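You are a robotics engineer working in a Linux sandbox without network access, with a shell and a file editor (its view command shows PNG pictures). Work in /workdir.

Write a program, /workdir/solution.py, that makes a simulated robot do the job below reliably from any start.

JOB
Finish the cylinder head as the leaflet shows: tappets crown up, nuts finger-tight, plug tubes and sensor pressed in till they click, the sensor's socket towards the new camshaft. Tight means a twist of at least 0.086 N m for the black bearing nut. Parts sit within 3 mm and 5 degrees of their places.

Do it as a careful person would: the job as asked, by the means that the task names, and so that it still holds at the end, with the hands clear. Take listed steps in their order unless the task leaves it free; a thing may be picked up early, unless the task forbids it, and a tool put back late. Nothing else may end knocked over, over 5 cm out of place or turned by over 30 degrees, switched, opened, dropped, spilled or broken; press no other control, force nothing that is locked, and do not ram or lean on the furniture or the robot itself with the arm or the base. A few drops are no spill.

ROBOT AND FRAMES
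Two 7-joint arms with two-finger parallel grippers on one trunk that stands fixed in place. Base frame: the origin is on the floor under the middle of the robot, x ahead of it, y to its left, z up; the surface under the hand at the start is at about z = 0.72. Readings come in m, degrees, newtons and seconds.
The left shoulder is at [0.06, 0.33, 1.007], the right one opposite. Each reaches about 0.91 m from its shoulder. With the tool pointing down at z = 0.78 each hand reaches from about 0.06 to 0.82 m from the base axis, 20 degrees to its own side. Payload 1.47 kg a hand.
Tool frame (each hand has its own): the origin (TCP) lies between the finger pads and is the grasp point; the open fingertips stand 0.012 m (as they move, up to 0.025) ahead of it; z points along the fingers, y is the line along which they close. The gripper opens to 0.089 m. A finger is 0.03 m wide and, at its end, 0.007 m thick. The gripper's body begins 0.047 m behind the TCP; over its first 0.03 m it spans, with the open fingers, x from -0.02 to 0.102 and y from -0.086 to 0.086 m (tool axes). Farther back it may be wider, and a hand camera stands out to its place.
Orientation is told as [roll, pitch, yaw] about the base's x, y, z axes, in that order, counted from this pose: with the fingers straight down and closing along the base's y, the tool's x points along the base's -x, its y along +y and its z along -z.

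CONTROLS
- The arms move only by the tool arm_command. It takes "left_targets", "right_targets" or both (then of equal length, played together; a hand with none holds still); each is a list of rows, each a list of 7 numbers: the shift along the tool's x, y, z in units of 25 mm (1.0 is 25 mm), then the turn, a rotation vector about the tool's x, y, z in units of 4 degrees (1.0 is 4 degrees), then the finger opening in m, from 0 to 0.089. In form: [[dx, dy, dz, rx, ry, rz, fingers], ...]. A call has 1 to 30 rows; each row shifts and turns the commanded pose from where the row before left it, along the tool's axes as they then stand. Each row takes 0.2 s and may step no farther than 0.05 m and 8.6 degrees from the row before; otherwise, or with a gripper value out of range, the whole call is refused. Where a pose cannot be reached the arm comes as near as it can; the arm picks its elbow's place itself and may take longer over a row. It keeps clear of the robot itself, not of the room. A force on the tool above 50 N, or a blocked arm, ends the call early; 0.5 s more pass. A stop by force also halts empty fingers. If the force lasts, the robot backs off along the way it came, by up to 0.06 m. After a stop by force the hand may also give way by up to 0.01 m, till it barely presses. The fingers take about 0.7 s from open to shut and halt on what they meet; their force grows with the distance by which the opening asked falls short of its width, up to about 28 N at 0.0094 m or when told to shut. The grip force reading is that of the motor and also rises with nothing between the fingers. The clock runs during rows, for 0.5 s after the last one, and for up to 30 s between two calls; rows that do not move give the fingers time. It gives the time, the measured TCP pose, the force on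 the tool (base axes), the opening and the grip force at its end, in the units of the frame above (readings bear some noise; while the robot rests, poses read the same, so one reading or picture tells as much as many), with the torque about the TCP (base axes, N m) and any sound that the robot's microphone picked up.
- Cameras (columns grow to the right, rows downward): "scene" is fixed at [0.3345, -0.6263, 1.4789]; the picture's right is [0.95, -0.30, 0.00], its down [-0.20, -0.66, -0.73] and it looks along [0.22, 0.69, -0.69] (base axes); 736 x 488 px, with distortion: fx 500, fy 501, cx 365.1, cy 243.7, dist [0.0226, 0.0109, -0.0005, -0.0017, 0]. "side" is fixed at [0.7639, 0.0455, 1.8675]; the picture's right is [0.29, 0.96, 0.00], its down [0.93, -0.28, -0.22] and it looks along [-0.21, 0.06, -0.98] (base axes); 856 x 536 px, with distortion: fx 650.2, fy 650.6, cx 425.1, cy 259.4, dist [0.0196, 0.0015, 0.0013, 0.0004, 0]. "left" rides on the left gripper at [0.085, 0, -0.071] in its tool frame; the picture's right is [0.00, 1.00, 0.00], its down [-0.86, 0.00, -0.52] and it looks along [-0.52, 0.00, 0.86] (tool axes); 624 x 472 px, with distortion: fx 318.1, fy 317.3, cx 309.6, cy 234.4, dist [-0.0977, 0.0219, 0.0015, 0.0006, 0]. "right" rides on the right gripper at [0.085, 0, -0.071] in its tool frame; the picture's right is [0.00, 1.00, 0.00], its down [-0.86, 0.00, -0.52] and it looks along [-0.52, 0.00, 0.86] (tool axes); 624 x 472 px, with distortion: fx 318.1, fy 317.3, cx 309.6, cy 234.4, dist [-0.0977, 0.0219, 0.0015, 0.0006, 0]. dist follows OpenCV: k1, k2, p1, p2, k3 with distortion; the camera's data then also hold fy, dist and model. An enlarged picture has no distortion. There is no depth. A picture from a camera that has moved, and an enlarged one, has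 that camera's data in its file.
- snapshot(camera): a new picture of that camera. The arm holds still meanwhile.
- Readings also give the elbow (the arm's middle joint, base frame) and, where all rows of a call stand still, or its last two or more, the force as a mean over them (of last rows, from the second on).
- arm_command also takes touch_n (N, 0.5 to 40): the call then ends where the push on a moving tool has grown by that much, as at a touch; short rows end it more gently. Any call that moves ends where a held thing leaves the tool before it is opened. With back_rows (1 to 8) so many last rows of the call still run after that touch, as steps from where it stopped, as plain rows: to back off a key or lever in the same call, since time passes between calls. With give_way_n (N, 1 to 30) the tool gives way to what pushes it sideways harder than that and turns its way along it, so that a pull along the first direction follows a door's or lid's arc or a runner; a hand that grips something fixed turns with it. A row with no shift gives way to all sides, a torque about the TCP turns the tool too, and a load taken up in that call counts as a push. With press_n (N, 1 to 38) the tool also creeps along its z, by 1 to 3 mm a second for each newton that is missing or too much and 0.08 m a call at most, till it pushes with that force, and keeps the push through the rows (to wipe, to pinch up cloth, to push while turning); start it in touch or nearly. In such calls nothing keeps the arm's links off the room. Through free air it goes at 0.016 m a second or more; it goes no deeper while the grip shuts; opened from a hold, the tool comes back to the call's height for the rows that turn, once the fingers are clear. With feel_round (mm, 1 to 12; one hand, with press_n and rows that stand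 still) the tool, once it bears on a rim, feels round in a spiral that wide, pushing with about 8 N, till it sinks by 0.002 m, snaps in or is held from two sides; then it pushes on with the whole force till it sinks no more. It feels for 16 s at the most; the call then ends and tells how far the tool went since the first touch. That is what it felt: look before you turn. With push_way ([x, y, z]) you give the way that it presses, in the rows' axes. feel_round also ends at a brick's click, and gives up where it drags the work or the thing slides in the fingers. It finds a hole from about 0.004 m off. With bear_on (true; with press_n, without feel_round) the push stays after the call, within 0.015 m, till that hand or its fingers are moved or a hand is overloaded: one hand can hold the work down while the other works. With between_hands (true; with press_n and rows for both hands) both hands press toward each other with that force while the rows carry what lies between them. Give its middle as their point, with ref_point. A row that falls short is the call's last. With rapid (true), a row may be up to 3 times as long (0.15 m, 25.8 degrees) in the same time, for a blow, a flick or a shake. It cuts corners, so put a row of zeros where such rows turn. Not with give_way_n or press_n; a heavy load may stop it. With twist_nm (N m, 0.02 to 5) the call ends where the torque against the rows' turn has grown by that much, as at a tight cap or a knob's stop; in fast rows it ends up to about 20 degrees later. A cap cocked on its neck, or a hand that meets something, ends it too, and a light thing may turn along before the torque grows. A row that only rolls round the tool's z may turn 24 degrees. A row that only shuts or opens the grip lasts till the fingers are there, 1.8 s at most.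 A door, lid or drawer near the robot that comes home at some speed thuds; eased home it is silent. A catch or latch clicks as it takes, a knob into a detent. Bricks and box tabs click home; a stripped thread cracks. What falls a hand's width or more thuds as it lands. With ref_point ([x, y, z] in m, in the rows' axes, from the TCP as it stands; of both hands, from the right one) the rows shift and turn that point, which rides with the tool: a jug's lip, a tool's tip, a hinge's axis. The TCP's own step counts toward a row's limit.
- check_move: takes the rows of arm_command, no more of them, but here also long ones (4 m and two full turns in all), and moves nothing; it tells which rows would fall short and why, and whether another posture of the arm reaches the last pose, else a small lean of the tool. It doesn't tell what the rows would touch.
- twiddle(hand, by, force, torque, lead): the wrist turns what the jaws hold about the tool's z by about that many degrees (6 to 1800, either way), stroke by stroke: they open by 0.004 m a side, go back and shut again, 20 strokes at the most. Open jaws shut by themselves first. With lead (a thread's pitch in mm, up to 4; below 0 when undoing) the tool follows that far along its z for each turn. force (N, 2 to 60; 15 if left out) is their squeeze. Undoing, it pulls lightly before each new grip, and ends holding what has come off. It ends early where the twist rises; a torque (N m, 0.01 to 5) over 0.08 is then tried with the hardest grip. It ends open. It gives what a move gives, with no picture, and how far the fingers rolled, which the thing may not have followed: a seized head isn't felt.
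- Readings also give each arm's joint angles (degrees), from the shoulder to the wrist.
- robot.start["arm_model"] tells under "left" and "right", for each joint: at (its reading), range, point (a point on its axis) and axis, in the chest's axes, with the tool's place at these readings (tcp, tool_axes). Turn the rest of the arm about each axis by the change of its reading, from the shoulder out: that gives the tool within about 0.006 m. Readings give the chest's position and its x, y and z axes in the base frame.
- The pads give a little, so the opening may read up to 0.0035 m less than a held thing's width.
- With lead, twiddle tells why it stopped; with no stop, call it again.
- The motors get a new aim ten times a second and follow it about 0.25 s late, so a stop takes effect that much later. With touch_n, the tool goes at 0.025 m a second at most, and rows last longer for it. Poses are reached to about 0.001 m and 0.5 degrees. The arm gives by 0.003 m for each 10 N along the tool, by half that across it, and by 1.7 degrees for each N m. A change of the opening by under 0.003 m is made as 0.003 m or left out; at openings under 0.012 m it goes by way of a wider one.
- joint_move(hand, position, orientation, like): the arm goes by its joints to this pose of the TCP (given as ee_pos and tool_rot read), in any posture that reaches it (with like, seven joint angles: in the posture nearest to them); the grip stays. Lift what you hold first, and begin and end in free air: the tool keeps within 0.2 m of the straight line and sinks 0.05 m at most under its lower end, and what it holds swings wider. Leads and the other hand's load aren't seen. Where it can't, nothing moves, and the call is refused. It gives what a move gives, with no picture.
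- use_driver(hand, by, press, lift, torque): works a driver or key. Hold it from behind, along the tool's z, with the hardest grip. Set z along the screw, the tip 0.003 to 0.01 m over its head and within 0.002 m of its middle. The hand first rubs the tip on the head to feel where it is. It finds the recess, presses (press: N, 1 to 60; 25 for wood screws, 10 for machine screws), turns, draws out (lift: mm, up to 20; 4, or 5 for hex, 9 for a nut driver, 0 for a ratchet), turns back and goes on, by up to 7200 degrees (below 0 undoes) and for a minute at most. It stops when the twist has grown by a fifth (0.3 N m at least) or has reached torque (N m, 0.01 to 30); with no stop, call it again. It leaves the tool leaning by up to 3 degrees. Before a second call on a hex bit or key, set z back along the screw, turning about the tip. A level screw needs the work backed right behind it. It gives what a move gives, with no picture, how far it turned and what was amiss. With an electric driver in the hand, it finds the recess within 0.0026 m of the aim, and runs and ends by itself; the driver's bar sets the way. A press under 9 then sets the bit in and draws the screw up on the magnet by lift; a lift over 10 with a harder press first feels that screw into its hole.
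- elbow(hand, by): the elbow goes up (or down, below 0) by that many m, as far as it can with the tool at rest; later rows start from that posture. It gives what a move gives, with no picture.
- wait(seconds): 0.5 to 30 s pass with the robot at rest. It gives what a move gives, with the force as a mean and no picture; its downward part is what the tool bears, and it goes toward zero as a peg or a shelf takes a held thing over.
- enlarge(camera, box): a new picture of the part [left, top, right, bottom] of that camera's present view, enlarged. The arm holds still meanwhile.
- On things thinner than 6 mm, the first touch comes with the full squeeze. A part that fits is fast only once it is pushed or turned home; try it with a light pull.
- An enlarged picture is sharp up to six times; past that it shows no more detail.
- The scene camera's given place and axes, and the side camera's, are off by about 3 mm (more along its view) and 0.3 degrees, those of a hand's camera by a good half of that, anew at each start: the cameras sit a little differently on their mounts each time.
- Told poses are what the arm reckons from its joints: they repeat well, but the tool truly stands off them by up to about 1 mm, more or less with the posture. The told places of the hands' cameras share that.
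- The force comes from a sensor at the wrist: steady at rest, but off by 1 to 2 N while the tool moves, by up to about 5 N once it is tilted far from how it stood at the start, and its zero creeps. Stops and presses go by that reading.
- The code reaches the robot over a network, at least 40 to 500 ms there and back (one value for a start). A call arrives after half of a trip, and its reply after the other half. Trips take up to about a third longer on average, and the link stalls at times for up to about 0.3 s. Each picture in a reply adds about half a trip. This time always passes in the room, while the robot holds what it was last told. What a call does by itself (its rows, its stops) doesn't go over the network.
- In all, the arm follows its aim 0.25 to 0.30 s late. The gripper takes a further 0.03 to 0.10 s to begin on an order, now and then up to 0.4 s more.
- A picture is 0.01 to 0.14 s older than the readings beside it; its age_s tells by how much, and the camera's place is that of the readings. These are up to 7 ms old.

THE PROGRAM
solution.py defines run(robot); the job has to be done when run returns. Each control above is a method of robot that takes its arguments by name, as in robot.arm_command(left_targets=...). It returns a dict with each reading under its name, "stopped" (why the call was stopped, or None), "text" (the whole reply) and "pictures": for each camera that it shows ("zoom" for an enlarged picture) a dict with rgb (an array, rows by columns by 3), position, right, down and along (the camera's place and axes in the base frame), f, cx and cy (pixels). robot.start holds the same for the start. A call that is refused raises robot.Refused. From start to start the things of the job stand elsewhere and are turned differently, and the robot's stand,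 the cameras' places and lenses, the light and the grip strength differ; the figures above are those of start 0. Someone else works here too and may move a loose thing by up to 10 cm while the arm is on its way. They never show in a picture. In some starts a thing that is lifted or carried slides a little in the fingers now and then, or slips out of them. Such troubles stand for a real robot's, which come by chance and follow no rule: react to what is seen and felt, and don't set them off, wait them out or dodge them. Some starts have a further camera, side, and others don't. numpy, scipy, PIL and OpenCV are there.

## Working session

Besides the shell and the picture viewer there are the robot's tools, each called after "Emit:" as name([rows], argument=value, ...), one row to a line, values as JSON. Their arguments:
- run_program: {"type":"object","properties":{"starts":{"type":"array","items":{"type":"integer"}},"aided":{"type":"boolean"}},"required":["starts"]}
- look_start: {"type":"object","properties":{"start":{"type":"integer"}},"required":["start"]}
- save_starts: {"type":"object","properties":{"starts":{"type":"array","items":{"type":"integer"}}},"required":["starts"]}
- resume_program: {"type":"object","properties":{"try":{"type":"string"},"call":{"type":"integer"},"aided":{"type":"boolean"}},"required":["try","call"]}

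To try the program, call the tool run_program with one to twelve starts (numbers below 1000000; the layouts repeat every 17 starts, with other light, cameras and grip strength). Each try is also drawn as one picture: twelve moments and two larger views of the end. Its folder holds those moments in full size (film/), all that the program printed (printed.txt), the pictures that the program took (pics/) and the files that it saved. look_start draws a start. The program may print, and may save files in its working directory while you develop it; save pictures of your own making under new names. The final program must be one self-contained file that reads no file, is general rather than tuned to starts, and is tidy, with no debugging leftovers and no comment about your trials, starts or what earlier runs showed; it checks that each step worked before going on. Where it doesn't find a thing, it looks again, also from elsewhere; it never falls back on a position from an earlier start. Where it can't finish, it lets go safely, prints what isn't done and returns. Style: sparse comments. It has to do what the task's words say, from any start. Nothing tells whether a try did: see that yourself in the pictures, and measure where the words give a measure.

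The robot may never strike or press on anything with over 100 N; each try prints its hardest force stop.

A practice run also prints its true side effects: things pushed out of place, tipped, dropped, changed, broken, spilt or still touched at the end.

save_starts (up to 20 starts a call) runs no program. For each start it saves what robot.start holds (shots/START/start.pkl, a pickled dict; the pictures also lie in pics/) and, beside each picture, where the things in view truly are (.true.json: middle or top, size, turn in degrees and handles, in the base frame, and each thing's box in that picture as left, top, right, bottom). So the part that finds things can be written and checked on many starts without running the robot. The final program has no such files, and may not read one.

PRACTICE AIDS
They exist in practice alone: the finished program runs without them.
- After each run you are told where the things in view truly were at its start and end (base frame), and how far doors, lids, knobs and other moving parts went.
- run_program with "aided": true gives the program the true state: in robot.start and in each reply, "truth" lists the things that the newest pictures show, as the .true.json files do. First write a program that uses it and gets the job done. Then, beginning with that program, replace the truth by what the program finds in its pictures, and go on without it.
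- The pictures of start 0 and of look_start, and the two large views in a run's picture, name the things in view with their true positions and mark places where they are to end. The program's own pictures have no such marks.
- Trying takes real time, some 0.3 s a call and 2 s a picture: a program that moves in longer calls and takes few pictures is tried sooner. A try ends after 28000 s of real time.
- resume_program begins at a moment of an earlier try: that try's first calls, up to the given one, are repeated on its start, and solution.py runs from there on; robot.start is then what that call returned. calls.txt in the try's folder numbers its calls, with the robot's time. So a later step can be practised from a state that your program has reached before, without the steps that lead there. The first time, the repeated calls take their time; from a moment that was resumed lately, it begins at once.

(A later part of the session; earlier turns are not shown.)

```bash
cd /workdir; cat src/30_view.py src/35_search.py
```

```text
# ---------------------------------------------------------------- cameras

LENS = Pose([0.085, 0, -0.071], np.array([[0, 1, 0], [-0.856, 0, -0.517], [-0.517, 0, 0.856]]).T)
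SIGHT = rot(Y, -17) @ Z


def freedoms(shifts, turns, axes=np.eye(3)):
    """The ways in which a pose may be off, and roughly how far (mm, degrees)."""
    rows = np.diag(np.r_[np.multiply(shifts, MM), np.radians(turns)]) @ np.kron(np.eye(2), axes.T)
    return rows[norm(rows) > 0]


SLIDE = freedoms((5, 5, 0), (0, 0, 12))


def sample(image, uv):
    uv = uv.astype(np.float32)
    return cv2.remap(image, uv[..., 0], uv[..., 1], cv2.INTER_LINEAR, borderMode=cv2.BORDER_REPLICATE)


class View:
    def __init__(self, picture, mount=np.zeros(6), screens=()):
        u, _, vt = np.linalg.svd(np.array([picture["right"], picture["down"], picture["along"]]).T)
        self.told = Pose(picture["position"], u @ vt)
        self.pose = self.told @ Pose().varied(mount)
        self.focal = vec(picture["f"], picture.get("fy", picture["f"]))
        self.centre = vec(picture["cx"], picture["cy"]) - 0.5
        self.bend = picture.get("dist", np.zeros(5))
        self.image = cv2.GaussianBlur(picture["rgb"].astype(np.float32), (0, 0), 0.7)
        self.size = vec(*self.image.shape[1::-1])
        self.screens = list(screens)

    def project(self, points, pose=None):
        q = (pose or self.pose).inv @ points
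        xy = q[..., :2] / np.maximum(q[..., 2:], 1e-3)
        r2 = np.minimum((xy ** 2).sum(-1, keepdims=True), 4)
        return xy * (1 + self.bend[0] * r2 + self.bend[1] * r2 ** 2) * self.focal + self.centre

    def shows(self, points, border=2):
        uv = self.project(points)
        return np.all((uv > border) & (uv < self.size - 1 - border), axis=-1)

    def onto(self, points, height):
        """Where the lines of sight through the points meet a level plane."""
        rays = points - self.pose.p
        return self.pose.p + rays * (height - self.pose.p[2]) / rays[..., 2:]

    def colours(self, points):
        return sample(self.image, self.project(points)[None])[0]


class Edges:
    """The picture's edges near an outline: for each point, their offsets along its normal and their strengths."""

    def __init__(self, view, shape, pose, reach):
        points, tangents = shape.outline(pose, view.pose.p, view.screens)
        shown = view.shows(pose @ points, 4)
        self.view, self.points = view, points[shown]
        self.share = shown.sum() / max(1, len(shape.outline(pose, view.pose.p)[0]))
        self.uv = view.project(pose @ self.points)
        self.scale = view.focal[0] / norm(pose.p - view.pose.p)
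        along = unit(view.project(pose @ (self.points + 1e-4 * tangents[shown])) - self.uv)
        self.normals = along[:, ::-1] * [1, -1]
        steps = np.arange(-np.ceil(reach * self.scale) - 4, np.ceil(reach * self.scale) + 5)
        self.offsets, self.strengths = np.zeros((2, len(self.uv), len(steps) - 4))
        if len(self.uv):
            line = self.uv[:, None] + steps[:, None] * self.normals[:, None]
            wide = np.clip(0.0004 * self.scale, 1, 3)
            tones = np.array([sample(view.image, line + k * wide * along[:, None]) for k in (-1, -0.5, 0, 0.5, 1)])
            mean = tones.mean(0)
            across = norm(mean[:, 2:] - mean[:, :-2])
            aslant = norm(tones[4] - tones[0])[:, 1:-1] / wide
            contrast = (np.maximum(across - aslant - 1.5, 0) / (norm(mean[:, 1:-1]) + 25))[:, 1:-1]
            before, peak, after = across[:, :-2], across[:, 1:-1], across[:, 2:]
            self.offsets = steps[2:-2] + 0.5 * (after - before) / np.maximum(2 * peak - before - after, 1e-3)
            self.strengths = ((peak > before) & (peak >= after)) * contrast ** 2 / (contrast ** 2 + 0.05 ** 2)

    def shift(self, pose, camera):
        return ((self.view.project(pose @ self.points, camera) - self.uv) * self.normals).sum(1)

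    def pull(self, shift, blur):
        """Each point's way to the edges within the blur (in pixels), and how much it counts."""
        ways = self.offsets - shift[:, None]
        weights = self.strengths * np.exp(-0.5 * (ways / blur) ** 2)
        total = weights.sum(1)
        return (weights * ways).sum(1) / (total + 1e-9), total / (total + 0.3), weights.max(1)


def adjust(views, shape, model, count, reach):
    """Fits the numbers x of model(x, view) -> (the shape's pose, the camera's pose). Gives x and the fit's quality."""
    x = np.zeros(count)
    for wide in (reach, reach / 3, reach / 6):
        found = []
        for view in views:
            pose, view.pose = model(x, view)
            found.append(Edges(view, shape, pose, 2 * wide))
        found, base = [edges for edges in found if len(edges.uv) > 5], x
        if not found:
            return x, 0.0
        slopes = [np.array([e.shift(*model(x + 1e-3 * step, e.view)) / 1e-3 for step in np.eye(count)]).T for e in found]
        for blur in np.geomspace(wide, wide / 3, 8):
            normal, right = np.eye(count), -x
            for edges, J in zip(found, slopes):
                ways, weights, _ = edges.pull(J @ (x - base), max(blur * edges.scale, 0.8))
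                normal, right = normal + J.T * weights @ J / 4, right + J.T @ (weights * ways) / 4
            x = x + np.linalg.solve(normal, right)
    matched = [e.pull(J @ (x - base), max(0.00025 * e.scale, 1.0))[2] for e, J in zip(found, slopes)]
    return x, float(np.concatenate(matched).mean() * min(1, 2 * sum(e.share for e in found)))


def refine(views, shape, pose, free=SLIDE, reach=0.003):
    """The pose near the given one at which the outline lies on the pictures' edges, and the share that does."""
    x, quality = adjust(views, shape, lambda x, view: (pose.varied(x @ free), view.pose), len(free), reach)
    return pose.varied(x @ free), quality


def enlarged(hand, points, screens=()):
    """An enlarged picture from the hand's camera that takes in the points."""
    lens = View(hand.robot.start["pictures"][hand.side])
    uv = lens.project(points, hand.pose @ LENS)
    low, high = np.clip([uv.min(0), uv.max(0)], 0, lens.size)
    half = np.clip(((high - low) / lens.size).max(), 1 / 6, 1) * lens.size / 2
    middle = np.clip((low + high) / 2, half, lens.size - half)
    reply = hand.robot.enlarge(camera=hand.side, box=np.r_[middle - half, middle + half].astype(int).tolist())
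    return View(reply["pictures"]["zoom"], hand.mount, [(finger_shape(hand.width), hand.pose), *screens])


def around(point, radius):
    return point + radius * np.vstack([np.eye(3), -np.eye(3)])


# ---------------------------------------------------------------- searching the bench

class Plan:
    """Pictures redrawn on a level rectangle."""

    def __init__(self, views, low, high, height, cell=MM):
        self.low, self.cell, self.height = np.array(low[:2]), cell, height
        xs, ys = np.meshgrid(*[np.arange(low[k], high[k], cell) for k in (0, 1)], indexing="ij")
        self.grid = np.stack([xs, ys, np.full_like(xs, height)], -1)
        self.layers = []
        for view in views:
            uv = view.project(self.grid)
            open_to_view = np.zeros(view.image.shape[:2], np.uint8)
            open_to_view[4:-4, 4:-4] = 1
            for shape, pose in view.screens:
                for corners in shape.solids:
                    cv2.fillConvexPoly(open_to_view, cv2.convexHull(view.project(pose @ corners).astype(np.int32)), 0)
            blur = 0.5 * cell * view.focal[0] / (view.pose.p[2] - height)
            self.layers.append((sample(cv2.GaussianBlur(view.image, (0, 0), blur), uv), sample(open_to_view, uv) > 0))

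    def where(self, test):
        return np.any([test(image) & seen for image, seen in self.layers], axis=0).astype(np.float32)

    def edges(self):
        """How clear an edge each cell has, for eight directions of its normal."""
        maps = np.zeros((8, *self.grid.shape[:2]), np.float32)
        for image, seen in self.layers:
            if seen.any():
                part = tuple(slice(i.min(), i.max() + 1) for i in np.nonzero(seen))
                gx, gy = [cv2.Sobel(image[part], -1, dx, 1 - dx, scale=0.25) for dx in (0, 1)]
                slopes = [norm(gx * np.cos(a) + gy * np.sin(a)) for a in np.arange(8, dtype=np.float32) * np.pi / 8]
                level = norm(image[part]) + 25
                for k in range(8):
                    contrast = np.maximum(slopes[k] - 1.3 * slopes[k - 4] - 1.5, 0) / level * seen[part]
                    maps[k][part] = np.maximum(maps[k][part], contrast ** 2 / (contrast ** 2 + 0.08 ** 2))
        return maps

    def gather(self, maps, offsets):
        """For each cell, the mean of the maps at these offsets from it."""
        total = np.zeros(self.grid.shape[:2], np.float32)
        for image, step in zip(maps, np.round(offsets[:, :2] / self.cell).astype(int)):
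            if np.all(np.abs(step) < total.shape):
                to, source = [tuple(slice(max(0, s * d), n + min(0, s * d)) for d, n in zip(step, total.shape))
                              for s in (-1, 1)]
                total[to] += image[source]
        return total / len(offsets)

    def peaks(self, scores, least, apart):
        """The best places of a series of score maps, best first, each with the number of its map."""
        best, which = np.zeros(self.grid.shape[:2], np.float32), np.zeros(self.grid.shape[:2], int)
        for k, score in enumerate(scores):
            which[score > best] = k
            best = np.maximum(best, score)
        tops = (best > least) & (best == cv2.dilate(best, np.ones((int(apart / self.cell) | 1,) * 2)))
        return [(self.grid[tops][i], which[tops][i]) for i in np.argsort(-best[tops])]


def search(views, shape, lie, yaws, low, high, level, cell=MM, colour=None, most=25):
    """Likely poses of a shape that lies in a given way; level is the height of its clearest edges."""
    plan = Plan(views, low, high, level, cell)
    maps, tint = plan.edges(), plan.where(colour[0]) if colour else None
    middle = plan.grid.mean((0, 1))
    eye = views[0].pose.p if len(views) == 1 else middle + 0.5 * Z
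    poses = [Pose([*middle[:2], lie.p[2]], rot(Z, yaw) @ lie.R) for yaw in yaws]

    def flat(points):
        return eye + (points - eye) * (level - eye[2]) / (points - eye)[:, 2:] - middle

    def score(pose):
        points, tangents = [a[::1 + len(a) // 110] for a in shape.outline(pose, eye)]
        offsets = flat(pose @ points)
        ways = np.round(heading(flat(pose @ (points + 1e-4 * tangents)) - offsets) / 22.5 + 4).astype(int) % 8
        fit = plan.gather([maps[k] for k in ways], offsets)
        return fit * (plan.gather(itertools.repeat(tint), flat(pose @ (colour[1] * MM))) > 0.3) if colour else fit

    return [Pose([*at[:2], lie.p[2]], poses[k].R) for at, k in plan.peaks(map(score, poses), 0.25, 8 * cell)[:most]]


def spot(views, kind, lie, low, high):
    """Parts of a kind that lie in a given way, as (quality, pose)."""
    top = (lie @ np.vstack(kind.shape.solids))[:, 2].max()
    upright = abs(lie.R[2, 2]) > 0.99
    period = (kind.period or 1) if upright else 360
    level = top if upright and kind is not CAMSHAFT else (lie @ kind.middle)[2]
    cell = 2 * MM if kind is CAMSHAFT else MM
    yaws = np.arange(0, period, np.degrees(3 * cell / kind.radius))
    found = []
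    for pose in search(views, kind.shape, lie, yaws, low, high, level, cell, kind.colour):
        near = [view for view in views if view.shows(pose @ kind.middle, -kind.radius * view.focal[0])]
        fits = [refine(group, kind.shape, pose)
                for group in ([near] if kind is CAMSHAFT else [[view] for view in near])]
        pose, quality = max(fits, key=lambda fit: fit[1], default=(pose, 0))
        if kind.looks_right(near, pose):
            found.append((quality, pose))
    return found
```

```bash
cd /workdir; cat src/40_cell.py
```

```text
# ---------------------------------------------------------------- the workplace

HEAD_SOLIDS = ([brick((-114, 100), (-147, 147), (0, DECK)), brick((-110, 98), (-170, 170), (0, 14)),
                brick((33, 75), (-140, 160), (DECK, 116)), brick((27, 81), (157, 166), (68, 122))]
               + [brick((INLET - 30, INLET + 30), (y - 8, y + 8), (DECK, 95)) for y in SADDLES]
               + [brick((24, 84), (y - 8.5, y + 8.5), (DECK, 129)) for y in SADDLES]
               + [post(4, 95, 129, *at, 12) for at in STUDS])
HEAD_SHAPE = Shape(HEAD_SOLIDS, spacing=100)
LEAFLET_SLOPE = 59.7
LEAFLET_SHAPE = Shape([brick((-2, 305), (-213, 213), (-12, 2))], spacing=500)
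NEAR_EDGE, FAR_EDGE, SIDE_EDGE = -0.265, 0.435, 0.65
SURE = {TAPPET: 0.5, SENSOR: 0.38, CAMSHAFT: 0.3, CAP: 0.55, NUT: 0.58, TUBE: 0.45, BLOCK: 0.5}


class Thing:
    def __init__(self, kind, pose, fitted=False):
        self.kind, self.pose, self.fitted = kind, pose, fitted

    @property
    def middle(self):
        return self.pose @ self.kind.middle

    def bodies(self):
        if self.kind is CAMSHAFT:
            return [body(lying(corners) * [1, -1, 1] / MM, self.pose @ Pose(R=rot(X, -90))) for corners in CAM_SHAPE.solids]
        return [body(corners / MM, self.pose) for corners in self.kind.shape.solids]


class Cell:
    """What is known about the bench, and the ways of looking at it."""

    def __init__(self, robot):
        self.robot = robot
        self.left, self.right = self.hands = Hand(robot, "left"), Hand(robot, "right")
        self.head = Pose([0.6, 0, BENCH])
        self.head_for = {}
        self.things, self.screens = [], []
        self.fixed = [body(brick((-200, 170), (-500, 500), (0, 730)))]
        self.unknown = [body(brick((250, 1200), (-900, 900), (600, 900))), body(brick((750, 1200), (-900, 900), (600, 1020)))]

    def obstacles(self, without=(), floor=True):
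        bench = [body(brick((-900, 900), (-900, 900), (-100, 0)), self.head)] * floor
        return self.fixed + self.unknown + bench + [b for t in self.things if t not in without for b in t.bodies()]

    def parking(self, hand):
        side = 1 if hand is self.left else -1
        return Pose([0.33, side * max(0.36, side * self.head_for.get(self.right, Pose([0, -0.1 * side, 0])).p[1] + 0.45), 1.13],
                    tool_axes(180))

    def go(self, hand, pose):
        """Takes the hand to the pose, after the other one has made room."""
        other = self.right if hand is self.left else self.left
        for mover, goal, still in ((other, self.parking(other), hand), (hand, pose, other)):
            if norm(mover.aim.p - goal.p) > 0.0005 or angle_between(mover.aim.R, goal.R) > 0.2:
                balls = np.vstack([still.chain.balls(still.q[None])[0], [[*still.pose @ (-0.1 * Z), 0.1]]])
                arm = [(Pose(ball[:3]), np.full(3, ball[3]), ball[3]) for ball in balls]
                route = plan_route(mover, goal, self.obstacles([mover.held]) + arm)
                if route is None:
                    raise Trouble(f"no clear way for the {mover.side} arm")
                rise, legs, fall = route
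                done = mover.follow(rise) and all(map(mover.cross, legs)) and mover.follow(fall)
                if not done or norm(mover.pose.p - goal.p) > 0.01:
                    raise Trouble(f"the {mover.side} arm was stopped on its way ({mover.stopped})")

    def vantage(self, hand, target, height, yaws=np.arange(0, 360, 20)):
        """The tool pose for a look at the target from as straight above as the arm can, and its cost."""
        pulls, turns = [a.ravel() for a in np.meshgrid(np.arange(0, 0.4, 0.02), yaws)]
        eyes = target + height * Z + pulls[:, None] * unit((hand.chain.shoulder - target) * [1, 1, 0])
        R = aligning(tool_axes(turns) @ SIGHT, unit(target - eyes)) @ tool_axes(turns)
        poses = Pose(eyes - R @ LENS.p, R)
        q, slack = hand.chain.solve(poses)
        room = clearance(hand.balls(poses, q), self.obstacles([hand.held]))
        costs = 20 * pulls + 0.1 * np.abs(q[:, 6] - hand.q[6]) + 100 * ((slack < 4) | (room < 0.03))
        return poses[costs.argmin()], costs.min()

    def look_down(self, target, height, points, hand=None, **options):
        hand = hand or min(self.hands, key=lambda h: norm(h.chain.shoulder - target) + 0.1 * norm(h.pose.p - target))
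        pose, cost = self.vantage(hand, target, height, **options)
        if cost > 50:
            raise Trouble("no place to look from")
        self.go(hand, pose)
        return enlarged(hand, points, self.screens)

    def find_head(self):
        for hand in (self.right, self.left):
            hand.swing(self.parking(hand))
        for x, y in ((0.57, 0), (0.6, 0.2), (0.6, -0.2), (0.45, 0)):
            target = vec(x, y, BENCH + DECK * MM)
            view = self.look_down(target, 0.46, around(target, 0.26), self.right if y <= 0 else self.left)
            poses = search([view], DECK_SHAPE, rest(0), np.arange(-30, 31, 1.5), target - 0.3, target + 0.3,
                           target[2] + 0.002, 1.5 * MM, most=5)
            fits = [refine([view], DECK_SHAPE, pose) for pose in poses]
            self.head, quality = max(fits, key=lambda fit: fit[1], default=(self.head, 0))
            if quality > 0.6:
                break
        else:
            raise Trouble("the cylinder head was not found")
        self.unknown = [body(brick((-270, 440), (-650, 650), (0, 66)), self.head),
                        body(brick((160, 440), (-650, 650), (0, 160)), self.head),
                        body(brick((240, 440), (-650, 650), (0, 290)), self.head)]
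        for hand in (self.right, self.left):
            self.calibrate(hand)
        self.head = self.head_for[self.right].towards(self.head_for[self.left], 0.5)
        self.head.p[2] = BENCH
        walls = [brick((-900, 900), (SIDE_EDGE / MM, 900), (0, 1500)), brick((FAR_EDGE / MM, 900), (-900, 900), (0, 1500))]
        self.fixed += [body(corners, self.head) for corners in HEAD_SOLIDS + walls]
        self.screens.append((HEAD_SHAPE, self.head))

    def calibrate(self, hand):
        """Finds how the camera sits on the hand, from views of the deck from all sides."""
        target, views = self.head @ vec(-0.002, 0.04, DECK * MM), []
        corners = self.head @ (np.array([(x, y, DECK) for x in (-42, 38) for y in (-97, 142)]) * MM)
        for yaw, height in ((270, 0.24), (180, 0.33), (90, 0.24), (180, 0.22), (30, 0.27), (330, 0.27)):
            if self.vantage(hand, target, height, yaw + vec(0, -15, 15))[1] < 50:
                views.append(self.look_down(target, height, corners, hand, yaws=yaw + vec(0, -15, 15)))
                views[-1].screens.append((HEAD_SHAPE, self.head))

        mount, place = freedoms((1.5,) * 3, (0.2,) * 3), freedoms((3, 3, 0.3), (0, 0, 0.5))

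        def model(x, view):
            return self.head.varied(x[6:] @ place), view.told @ Pose().varied(x[:6] @ mount)
        x, quality = adjust(views, DECK_SHAPE, model, 10, 0.003)
        if quality < 0.5:
            raise Trouble(f"the {hand.side} camera does not show the deck clearly")
        hand.mount, self.head_for[hand] = x[:6] @ mount, self.head.varied(x[6:] @ place)

    def find_furniture(self, views, low, high):
        """The leaflet and the wooden rests."""
        plan = Plan(views, low, high, BENCH, 2 * MM)
        warmth = [np.where(seen, (image[..., 0] + 5) / (image[..., 2] + 5), np.nan) for image, seen in plan.layers]
        usual = [np.nanmedian(w[(plan.grid[..., 0] < self.head.p[0] + 0.15)]) if np.isfinite(w).any() else 1 for w in warmth]
        paper = np.any([w > 1.2 * min(np.nanmedian(usual), 0.85) for w in warmth], axis=0).astype(np.float32)
        paper *= plan.grid[..., 0] > self.head.p[0] + 0.105
        inside = np.array([(x, y, 0) for x in (3, 9, 20) for y in range(-205, 206, 10)]) * MM
        outside = np.array([(-x, y, 0) for x in (3, 9) for y in range(-205, 206, 20)]
                           + [(5, s * y, 0) for s in (-1, 1) for y in range(216, 250, 3)]) * MM
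        yaws = np.arange(-30, 31)
        scores = (plan.gather(itertools.repeat(paper), inside @ rot(Z, yaw).T)
                  - plan.gather(itertools.repeat(paper), outside @ rot(Z, yaw).T) for yaw in yaws)
        for at, k in plan.peaks(scores, 0.45, 0.1)[:1]:
            board = Pose(at, rot(Z, yaws[k]) @ rot(Y, -LEAFLET_SLOPE))
            self.fixed += [body(LEAFLET_SHAPE.solids[0] / MM, board),
                           body(brick((0, 170), (-213, 213), (0, 15)), Pose(at, rot(Z, yaws[k])))]
            self.screens.append((LEAFLET_SHAPE, board))
            self.unknown = []
        for view in views:
            view.screens += self.screens[1:]
        plan = Plan(views, low, high, BENCH + 0.012, 2 * MM)
        wood = cv2.morphologyEx(plan.where(is_wood), cv2.MORPH_OPEN, np.ones((2, 2)))
        count, labels = cv2.connectedComponents(cv2.dilate(wood, np.ones((19, 19))).astype(np.uint8))
        for label in range(1, count):
            points = plan.grid[(labels == label) & (wood > 0)][:, :2].astype(np.float32)
            (x, y), sides, yaw = cv2.minAreaRect(points)
            if 0.1 < max(sides) < 0.3 and 0.03 < min(sides) < 0.1:
                frame = Pose([x, y, BENCH], rot(Z, yaw + 90 * (sides[0] > sides[1])))
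                w, n = min(sides) / 2 / MM + 1, max(sides) / 2 / MM + 1
                self.fixed += [body(brick((-w, w), *sizes), frame) for sizes in
                               (((-n, n), (0, 12)), ((-n, 24 - n), (0, 34)), ((n - 24, n), (0, 34)))]

    def recognise(self, views, low, high, kinds, every_way=False):
        """The loose things that the pictures show, the surest first."""
        candidates = [(quality - SURE[kind] + (kind is CAMSHAFT), Thing(kind, pose)) for kind in kinds
                      for lie in kind.rests[:None if every_way else 1 + (kind in (SENSOR, CAMSHAFT, TUBE))]
                      for quality, pose in spot(views, kind, lie, low, high) if quality > SURE[kind]]
        found = []
        for _, thing in sorted(candidates, key=lambda c: -c[0]):
            at = self.head.inv @ thing.middle
            core = placed(thing.kind.balls * [1, 1, 1, 0.3], thing.pose)[None]
            taken = [b for other in found for b in other.bodies()] + self.fixed * (thing.kind is not CAMSHAFT)
            if at[0] > NEAR_EDGE - 0.005 and abs(at[1]) < SIDE_EDGE and clearance(core, taken) > 0:
                found.append(thing)
        return found

    def survey(self, kinds, first=False, offset=0.0):
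        """Looks over the whole bench for these kinds of things."""
        views = []
        for x, y in ((-0.12, 0.37), (0.17, 0.37), (0.17, 0), (0.17, -0.37), (-0.12, -0.37), (-0.12, 0)):
            target = self.head @ vec(x - offset, y + offset, 0.01)
            corners = target + np.array([(a, b, 0) for a in (-0.16, 0.16) for b in (-0.21, 0.21)])
            views.append(self.look_down(target, 0.49, corners, yaws=vec(180, 170, 190, 0, 10, 350)))
        low, high = self.head.p + [NEAR_EDGE - 0.015, -0.6, 0], self.head.p + [0.36, 0.6, 0]
        if first:
            self.find_furniture(views, low, high)
        found = self.recognise(views, low, high, kinds, every_way=not first)
        self.things = [thing for thing in self.things if thing.fitted or thing.kind not in kinds] + found

    def screens_for(self, *without):
        return self.screens + [(t.kind.shape, t.pose) for t in self.things if t not in without]

    def relocate(self, thing):
        """Looks for a loose thing round its last known place, and notes its neighbours."""
        kinds = [kind for kind in SURE if kind is thing.kind or kind is not CAMSHAFT and any(
            other.kind is kind and not other.fitted for other in self.things)]
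        target = thing.middle
        self.things.remove(thing)
        for radius in (0.06, 0.14):
            radius = max(radius, thing.kind.radius + radius - 0.035)
            view = self.look_down(target, 0.2 + radius, around(target, radius))
            for other in self.recognise([view], target - radius, target + radius, kinds, every_way=radius > 0.1):
                same = [t for t in self.things if norm(t.middle - other.middle) < 0.012]
                if other.kind is thing.kind and not same and thing not in self.things:
                    thing.pose = other.pose
                    self.things.append(thing)
                elif same and same[0].kind is other.kind and not same[0].fitted:
                    same[0].pose = other.pose
            if thing in self.things:
                return
        raise Trouble(f"a {thing.kind.name} is no longer where it was")
```

```bash
cd /workdir; cat src/50_handling.py; cat dev/d0.py dev/d1.py dev/lib.py dev/m.py
```

```text
# ---------------------------------------------------------------- choosing grasps

class Place:
    """Where a part is to be put; entry is how far it goes in there."""

    def __init__(self, kind, pose, entry=0.0):
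        self.kind, self.pose, self.entry, self.thing = kind, pose, entry, None


class Choice:
    """For each grasp of a kind of part: what it costs a hand to use it at a pose, with the tool's pose and the room."""

    def __init__(self, cell, hand, kind, pose, without=(), fitting=False):
        bodies = cell.obstacles(without, floor=False)
        tools = (pose @ kind.alike)[:, None] @ kind.grasps[None]
        lean, cant = np.degrees(np.arccos(np.clip(-tools.R[..., 2, 2], -1, 1))), np.degrees(np.abs(tools.R[..., 2, 1]))
        costs = np.where((lean < (23 if fitting else 63)) & (cant < 23), (0.3 if fitting else 0.04) * lean + 0.2 * cant, np.inf)
        if fitting:
            costs += 4 * np.abs((cell.head.inv @ (tools.p + 0.085 * tools.R[..., 0]))[..., 1] - 0.04)
        rooms = np.zeros(costs.shape)
        for width in np.unique(kind.widths):
            balls = hand_balls(width + 0.004, width)
            lowest = (tools.R[..., 2, :] @ balls[:8, :3].T).min(-1) + tools.p[..., 2] - BENCH
            costs[(kind.widths == width) & (lowest < 0.0018)] = np.inf
            chosen = np.isfinite(costs) & (kind.widths == width)
            if chosen.any():
                spheres = placed(balls, tools[chosen])
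                rooms[chosen] = np.minimum(clearance(spheres, bodies), clearance(spheres + [0, 0, 0.012, 0], bodies))
                costs[chosen] += 300 * np.maximum(0, 0.004 - lowest[chosen])
                costs[chosen] += np.where((spheres[:, 8:, 2] - spheres[:, 8:, 3]).min(1) < BENCH + 0.001, np.inf, 0)
        costs += np.where(rooms < 0.0007, np.inf, 700 * np.maximum(0, 0.005 - rooms))
        chosen = np.isfinite(costs)
        if chosen.any():
            keys = np.round(np.c_[tools.p[chosen] / 0.02, 20 * tools.R[chosen].reshape(-1, 9)]).astype(int)
            _, first, back = np.unique(keys, axis=0, return_index=True, return_inverse=True)
            low = tools[chosen][first]
            q, slack = hand.chain.solve(low)
            slack = np.minimum(slack, hand.chain.solve(low.moved(0.08 * Z), q)[1])
            slack[clearance(hand.chain.balls(q), bodies) < 0.02] = -1
            roll = np.maximum(0, np.degrees(np.abs(q[:, 6])) - 100)
            costs[chosen] += np.where(slack < 2, np.inf, 0.15 * np.maximum(0, 12 - slack) + 0.02 * roll)[back.ravel()]
        best = costs.argmin(0), np.arange(costs.shape[1])
        self.hand, self.costs, self.rooms, self.tools = hand, costs[best], rooms[best], tools[best]
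        self.turns = (pose.inv @ pose @ kind.alike)[best[0]]


class Move:
    """One hand takes a thing by one grasp and puts it in a place."""

    def __init__(self, thing, place, begin, end):
        costs = begin.costs + end.costs + thing.kind.costs
        k = costs.argmin()
        self.thing, self.place, self.hand, self.cost = thing, place, begin.hand, costs[k]
        self.grasp, self.width = thing.kind.grasps[k], thing.kind.widths[k]
        self.pick_turn, self.place_turn = begin.turns[k], end.turns[k]
        self.pick_opening, self.place_opening = [min(WIDE, self.width + 2 * np.clip(c.rooms[k] / 2 + 0.002, 0.0025, 0.006))
                                                 for c in (begin, end)]


def stopovers(cell, thing):
    """Places on the way, for a change of grip or of hand."""
    kind = thing.kind
    xs, ys = np.meshgrid(np.arange(NEAR_EDGE + 0.06, 0.15, 0.02), np.arange(-0.5, 0.5, 0.02))
    spots = cell.head @ np.c_[xs.ravel(), ys.ravel(), np.full(xs.size, 0.03)]
    room = clearance(np.c_[spots, np.full(len(spots), 0.03 + kind.radius)][:, None], cell.obstacles([thing], floor=False))
    far = np.array([norm((spots - hand.chain.shoulder)[:, :2]) for hand in cell.hands])
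    chosen = []
    for costs in (far.max(0), np.abs(far.min(0) - 0.45) + 0.3 * norm(spots - thing.middle)):
        costs = costs + 3 * (0.04 - room) + 9 * (room < 0) + 2 * np.maximum(0, 0.34 - spots[:, 0])
        for _ in range(2):
            chosen.append(spots[costs.argmin()] * [1, 1, 0])
            costs[norm(spots - spots[costs.argmin()]) < 0.12] += 9
    places = []
    if kind is SENSOR:
        places += [Place(kind, Pose(block.pose @ (0.02 * Z), rot(Z, yaw)), 0.0134) for block in cell.things
                   if block.kind is BLOCK for yaw in range(0, 360, 45)]
    for lie in kind.rests:
        upright = abs(lie.R[2, 2]) > 0.99
        for yaw in range(0, (kind.period or 1) if upright else 360, 45):
            pose = Pose(R=rot(Z, yaw)) @ lie
            places += [Place(kind, pose.moved(at - (pose @ kind.middle) * [1, 1, 0])) for at in chosen[::1 if upright else 2]]
    return places


def plan_move(cell, things, goal):
    """The next move towards the goal: the thing goes there directly, or by as few stopovers as can be."""
    kind, known = goal.kind, {}

    def choice(hand, where, thing):
        if (hand, where) not in known:
            known[hand, where] = Choice(cell, hand, kind, where.pose, [thing], where is goal)
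        return known[hand, where]

    def link(thing, begin, end):
        return min((Move(thing, end, choice(hand, begin, thing), choice(hand, end, thing)) for hand in cell.hands
                    if np.isfinite(choice(hand, end, thing).costs).any()), key=lambda m: m.cost, default=None)

    direct = [move for move in (link(thing, thing, goal) for thing in things) if move and np.isfinite(move.cost)]
    if direct:
        return min(direct, key=lambda move: move.cost)
    for thing in things:
        places, ahead = stopovers(cell, thing), {goal: 0.0}
        for _ in range(3):
            costs = {place: min(link(thing, place, end).cost + cost for end, cost in ahead.items()) for place in places
                     if any(link(thing, place, end) for end in ahead)}
            ahead = dict(sorted(((p, c) for p, c in costs.items() if np.isfinite(c)), key=lambda item: item[1])[:24])
            moves = [(move.cost + cost, move) for place, cost in ahead.items()
                     if (move := link(thing, thing, place)) and np.isfinite(move.cost)]
            if moves:
                return min(moves, key=lambda item: item[0])[1]
    raise Trouble(f"no way to bring a {kind.name} to its place")


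# ---------------------------------------------------------------- handling

class Job(Cell):
    def __init__(self, robot):
        super().__init__(robot)
        self.places = []

    def lay_out(self):
        for kind, spots, height, entry in (
                (TAPPET, BORES, DECK - 13.6, 13.6), (SENSOR, [SENSOR_HOLE], DECK, 13.4), (CAMSHAFT, [(INLET, 0)], 95, 48),
                (CAP, [(INLET, y) for y in SADDLES], 95, 34), (NUT, STUDS, 115, 14), (TUBE, WELLS, DECK - 13.6, 13.6)):
            self.places += [Place(kind, self.head @ Pose(vec(*at, height) * MM), entry * MM) for at in spots]

    def pick(self, move):
        hand, thing, kind = move.hand, move.thing, move.thing.kind
        planned = thing.pose
        hand.opening = move.pick_opening
        self.go(hand, (planned @ move.pick_turn @ move.grasp).moved(0.07 * Z))
        hand.fingers(move.pick_opening)
        view = enlarged(hand, around(thing.middle, kind.radius + 0.008), self.screens_for(thing))
        pose, quality = refine([view], kind.shape, planned)
        if quality < 0.75 * SURE[kind] or norm(pose @ kind.middle - thing.middle) > 0.005:
            raise Trouble(f"the {kind.name} is not where it was")
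        thing.pose = pose
        tool = pose @ move.pick_turn @ move.grasp
        hand.line(tool.moved(0.05 * Z))
        hand.settle(tool.moved(0.05 * Z), 0.0006)
        if not hand.shift(-0.05 * Z, 0.005, touch_n=4):
            raise Trouble(f"the fingers met something at the {kind.name}")
        hand.settle(tool, 0.0004)
        hand.fingers(0.0)
        if not -0.0045 < hand.width - move.width < 0.0035:
            log("  width", hand.width, move.width)
            hand.fingers(move.pick_opening)
            raise Trouble(f"the fingers did not close well on the {kind.name}")
        hand.held, hand.grip = thing, (pose @ move.pick_turn).inv @ hand.pose
        shift = (hand.grip.inv @ move.grasp).p[1]
        hand.grip = hand.grip @ Pose([0, shift, 0])
        if not hand.shift(0.05 * Z, 0.01):
            raise Trouble(f"the {kind.name} did not come up with the hand")

    def see_grip(self, hand):
        """Measures how the part sits in the fingers."""
        kind, guess = hand.held.kind, hand.pose @ hand.grip.inv
        view = enlarged(hand, around(guess @ kind.middle, kind.radius + 0.004))
        free, fits = freedoms((2, 1.5, 2), (0, 4, 0), hand.pose.R), []
        for x, z, pitch in itertools.product((0, -4, 4), (0, 4, 8), (0, -10, 10)):
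            slid = hand.pose @ Pose(vec(x, 0, z + 15) * MM, rot(Y, pitch)) @ Pose(-15 * MM * Z) @ hand.grip.inv
            for reach in (0.0012, 0.003)[any((x, z, pitch)):]:
                pose, quality = refine([view], kind.shape, slid, free, reach)
                odd = 8 * norm(pose @ kind.middle - guess @ kind.middle) + 0.004 * angle_between(pose.R, guess.R)
                fits.append((quality - odd, quality, pose))
        _, quality, pose = max(fits, key=lambda fit: fit[0])
        hand.grip = pose.inv @ hand.pose
        show("grip", view, kind.shape, guess, pose, quality)
        return quality

    def see_deck(self, hand):
        """The head's pose as this hand sees it from where it is."""
        head, eye = self.head_for[hand], hand.pose @ LENS.p
        middle = (eye + hand.pose.p) / 2
        middle = vec(head.p[0] - 0.015, middle[1], BENCH + DECK * MM)
        held = [(hand.held.kind.shape, hand.pose @ hand.grip.inv)] if hand.held else []
        view = enlarged(hand, middle + np.array([(x, y, 0) for x in (-0.06, 0.06) for y in (-0.075, 0.075)]),
                        self.screens_for(hand.held) + held)
        return refine([view], DECK_SHAPE, head, freedoms((0.5, 0.5, 0.3), (0, 0, 0.05)), 0.0015)[0]

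    def lower(self, hand, tool, entry, force=9):
        """Brings the held part down into its place. Gives how far it stays above it."""
        above = tool.moved((entry + 0.003) * Z)
        if not (hand.line(above.moved(0.008 * Z), 0.01) and hand.line(above, 0.004, touch_n=5)):
            raise Trouble(f"the {hand.held.kind.name} met something on its way down")
        hand.settle(above, 0.0002)
        hand.shift(-(entry + 0.008) * Z, 0.003, touch_n=force)
        log("  lower", mm(hand.pose.p - tool.p), hand.force, hand.stopped)
        return hand.pose.p[2] - tool.p[2]

    def release(self, hand, opening, height=0.06):
        hand.fingers(opening)
        hand.held.pose, hand.held = hand.pose @ hand.grip.inv, None
        hand.shift(height * Z, 0.01)

    def set_down(self, move):
        hand, place = move.hand, move.place
        self.go(hand, (place.pose @ move.place_turn @ hand.grip).moved((place.entry + 0.05) * Z))
        self.see_grip(hand)
        goal = place.pose
        if place.entry:
            block = next(thing for thing in self.things if thing.kind is BLOCK)
            view = enlarged(hand, around(block.middle, 0.035), self.screens_for(block, hand.held)
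                            + [(SENSOR_SHAPE, hand.pose @ hand.grip.inv)])
            block.pose, quality = refine([view], BLOCK_SHAPE, block.pose, freedoms((4, 4, 1), (0, 0, 5)))
            goal = Pose(block.pose @ (0.02 * Z), goal.R)
        self.lower(hand, goal @ move.place_turn @ hand.grip, place.entry + 0.002, 4)
        self.release(hand, move.place_opening)

    def fit(self, move):
        hand, place, thing = move.hand, move.place, move.thing
        hover = max(place.entry + 0.02, BENCH + 0.145 - place.pose.p[2])
        self.go(hand, (place.pose @ move.place_turn @ hand.grip).moved(hover * Z))
        self.see_grip(hand)
        goal = self.see_deck(hand) @ self.head.inv @ place.pose
        tool = goal @ move.place_turn @ hand.grip
        gap = self.lower(hand, tool, place.entry)
        self.seat(move, tool, gap)
        self.release(hand, move.place_opening, hover)
        thing.pose, thing.fitted, place.thing = place.pose, True, thing


# ======== dev
import pickle, time
def mm(v): return np.round(np.asarray(v)*1000,1).tolist()
def dg(R): return np.round(np.degrees(rotvec(R)),1).tolist()
_n=[0]
def log(*a):
    with open('log.txt','a') as f: print(*a,file=f)
def extra(h): return {k:v for k,v in h.reply.items() if not any(w in k for w in ('left_','right_','chest','text','pictures','truth'))}, [l for l in h.text.split('\n') if not l.startswith(('left_','right_','chest','t:'))]
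def shot(v,items,tag,gain=1.5):
    im=np.ascontiguousarray(np.clip(255*(v.image[...,::-1]/255.)**(1/gain),0,255).astype(np.uint8))
    for sh,pose in items:
        for u in v.project(pose@sh.outline(pose,v.pose.p,v.screens)[0]):
            if np.all(np.abs(u)<5000): cv2.circle(im,tuple(np.round(u*16).astype(int).tolist()),9,(0,255,0),-1,cv2.LINE_AA,4)
    cv2.putText(im,f'{_n[0]} {tag}',(2,18),0,0.65,(255,255,0),2); cv2.imwrite(f'o{_n[0]:03d}.jpg',im); _n[0]+=1
_refine=refine
import sys
def refine(views,shape,pose,*a,**k):
    p,q=_refine(views,shape,pose,*a,**k); who=sys._getframe(1).f_code.co_name
    if who in SHOW:
        d=pose.inv@p; log(f'  {_n[0]} {who} q={q:.2f}',mm(p.p-pose.p),dg(p.R@pose.R.T)); shot(views[0],[(shape,p)],f'{who} {q:.2f}')
    return p,q
SHOW={'pick','see_deck','set_down'}
def start(robot,kinds):
    j=Job(robot); j.find_head(); j.survey(kinds,True); j.lay_out()
    for h in j.hands: log(h.side,mm(h.mount[:3]),np.degrees(h.mount[3:]).round(2),mm(j.head_for[h].p))
    return j

def do(j,place):
    things=[t for t in j.things if t.kind is place.kind and not t.fitted]
    for _ in range(4):
        t=time.time(); m=plan_move(j,things,place)
        log(place.kind.name,m.hand.side,'cost',round(m.cost,1),'grasp',mm(m.grasp.p),dg(m.grasp.R),'to',mm(m.place.pose.p),'plan s',round(time.time()-t,1))
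        j.pick(m); m.hand.rest(4); log('  w',m.hand.width,round(m.width,4),m.hand.force,m.hand.moment)
        if m.place is place: return j.fit(m)
        j.set_down(m); things=[m.thing]

def show(who,v,shape,pose,p,q):
    log(f'  {_n[0]} {who} q={q:.2f}',mm(p.p-pose.p),dg(p.R@pose.R.T)); shot(v,[(shape,p)],f'{who} {q:.2f}')
_pm=plan_move; _k=[0]
def plan_move(j,things,goal,*a):
    P=lambda x:(x.p,x.R)
    pickle.dump(dict(start={k:v for k,v in j.robot.start.items() if k not in ('pictures','truth')},head=P(j.head),hf=[P(j.head_for[h]) for h in j.hands],fixed=[(P(f),h,r) for f,h,r in j.fixed],
        things=[(t.kind.name,P(t.pose),t.fitted) for t in j.things],which=[j.things.index(t) for t in things],goal=j.places.index(goal)),open(f'state{_k[0]}.pkl','wb')); _k[0]+=1
    return _pm(j,things,goal,*a)
import traceback
def seat(self,move,tool,gap):
    h=move.hand; k=move.thing.kind
    def st(tag): log('  ',tag,mm(h.pose.p-tool.p),h.force,h.moment,h.width,extra(h))
    if k in (SENSOR,TUBE):
        for f in (10,18,26):
            h.rest(6,press_n=f); st(f'press{f}')
    if k is CAP and gap>0.002: h.rest(2,press_n=10,feel_round=3); st('feel')
    if k is NUT:
        for i in range(3):
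            h.read(self.robot.twiddle(hand=h.side,by=1800,force=15,torque=0.12,lead=1.25)); h.aim=h.pose; st('twiddle')
            if 'tight' in h.text or 'twist' in h.text: break
        return
    g=h.grip; self.see_grip(h); log('   part-goal',mm((h.pose@h.grip.inv).p-(tool@g.inv).p))
Job.seat=seat
def run(robot):
    j=start(robot,list(SURE))
    for i in (7,8,11,17,6):
        try: do(j,j.places[i])
        except Exception: log(traceback.format_exc()[-500:]); [h.fingers(0.05) for h in j.hands if h.held]; break
import glob, json, sys, time, pickle, numpy as np, cv2
_src=''.join(open(f).read() for f in sorted(glob.glob('/workdir/src/*.py')))
exec(compile(_src,'solution.py','exec'))
np.set_printoptions(precision=2,suppress=True,linewidth=170)
def load(f,mount=np.zeros(6)):
    j=json.load(open(f[:-4]+'.json')); j['rgb']=cv2.imread(f)[...,::-1].copy(); v=View(j,mount); v.name=f.split('/')[-1][:-4]; v.rgb=j['rgb']; return v
def draw(v,items,gain=1.0,up=1):
    im=np.ascontiguousarray(np.clip(255*(v.rgb[...,::-1]/255.)**(1/gain),0,255).astype(np.uint8))
    if up!=1: im=cv2.resize(im,None,fx=up,fy=up,interpolation=cv2.INTER_CUBIC)
    for it in items:
        sh,pose=it[:2]; P,_=sh.outline(pose,v.pose.p,v.screens)
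        for u in (v.project(pose@P)+0.5)*up-0.5:
            if np.all(np.abs(u)<5000): cv2.circle(im,tuple(np.round(u*16).astype(int).tolist()),9,(0,255,0),-1,cv2.LINE_AA,4)
        if len(it)>2: cv2.putText(im,it[2],tuple((np.clip(v.project(pose.p),-999,2000)*up+[12,0]).astype(int).tolist()),0,0.45,(0,255,255),1)
    cv2.putText(im,v.name,(2,12),0,0.45,(255,255,0),1)
    return im
def mont(ims,cols,w,out='/tmp/m.png'):
    ims=[cv2.resize(i,(w,int(w*ims[0].shape[0]/ims[0].shape[1])),interpolation=cv2.INTER_AREA) for i in ims]
    ims+= [np.zeros_like(ims[0])]*(-len(ims)%cols)
    cv2.imwrite(out,np.vstack([np.hstack(ims[i:i+cols]) for i in range(0,len(ims),cols)]))
def centre(vs,z):
    v=vs[0]; r=v.pose.R@np.r_[((v.size-1)/2-v.centre)/v.focal,1]; return v.pose.p+r*(z-v.pose.p[2])/r[2]

def mm(v): return np.round(np.asarray(v)*1000,1).tolist()
def dg(R): return np.round(np.degrees(rotvec(R)),1).tolist()
log=print
def state(f):
    d=pickle.load(open(f,'rb')); R=type('R',(),{'start':d['start']}); j=Job(R); j.unknown=[]; j.head=Pose(*d['head']); j.head_for={h:Pose(*p) for h,p in zip(j.hands,d['hf'])}
    j.fixed=[(Pose(*f),h,r) for f,h,r in d['fixed']]; K={k.name:k for k in SURE}; j.things=[Thing(K[n],Pose(*p),f) for n,p,f in d['things']]; j.lay_out()
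    return j,[j.things[i] for i in d['which']],j.places[d['goal']]
import sys,cv2,numpy as np
# montage: m.py out cols width files...
out,cols,w=sys.argv[1],int(sys.argv[2]),int(sys.argv[3]); fs=sys.argv[4:]
ims=[]
for f in fs:
    im=cv2.imread(f); h=int(w*472/624); s=min(w/im.shape[1],h/im.shape[0]); im=cv2.resize(im,None,fx=s,fy=s,interpolation=cv2.INTER_AREA)
    c=np.zeros((h,w,3),np.uint8); c[:min(h,im.shape[0]),:min(w,im.shape[1])]=im[:h,:w]
    cv2.putText(c,f.split('/')[-1][:-4],(4,14),0,0.5,(0,255,255),1); ims.append(c)
while len(ims)%cols: ims.append(np.zeros_like(ims[0]))
cv2.imwrite(out,np.vstack([np.hstack(ims[i:i+cols]) for i in range(0,len(ims),cols)]))
```

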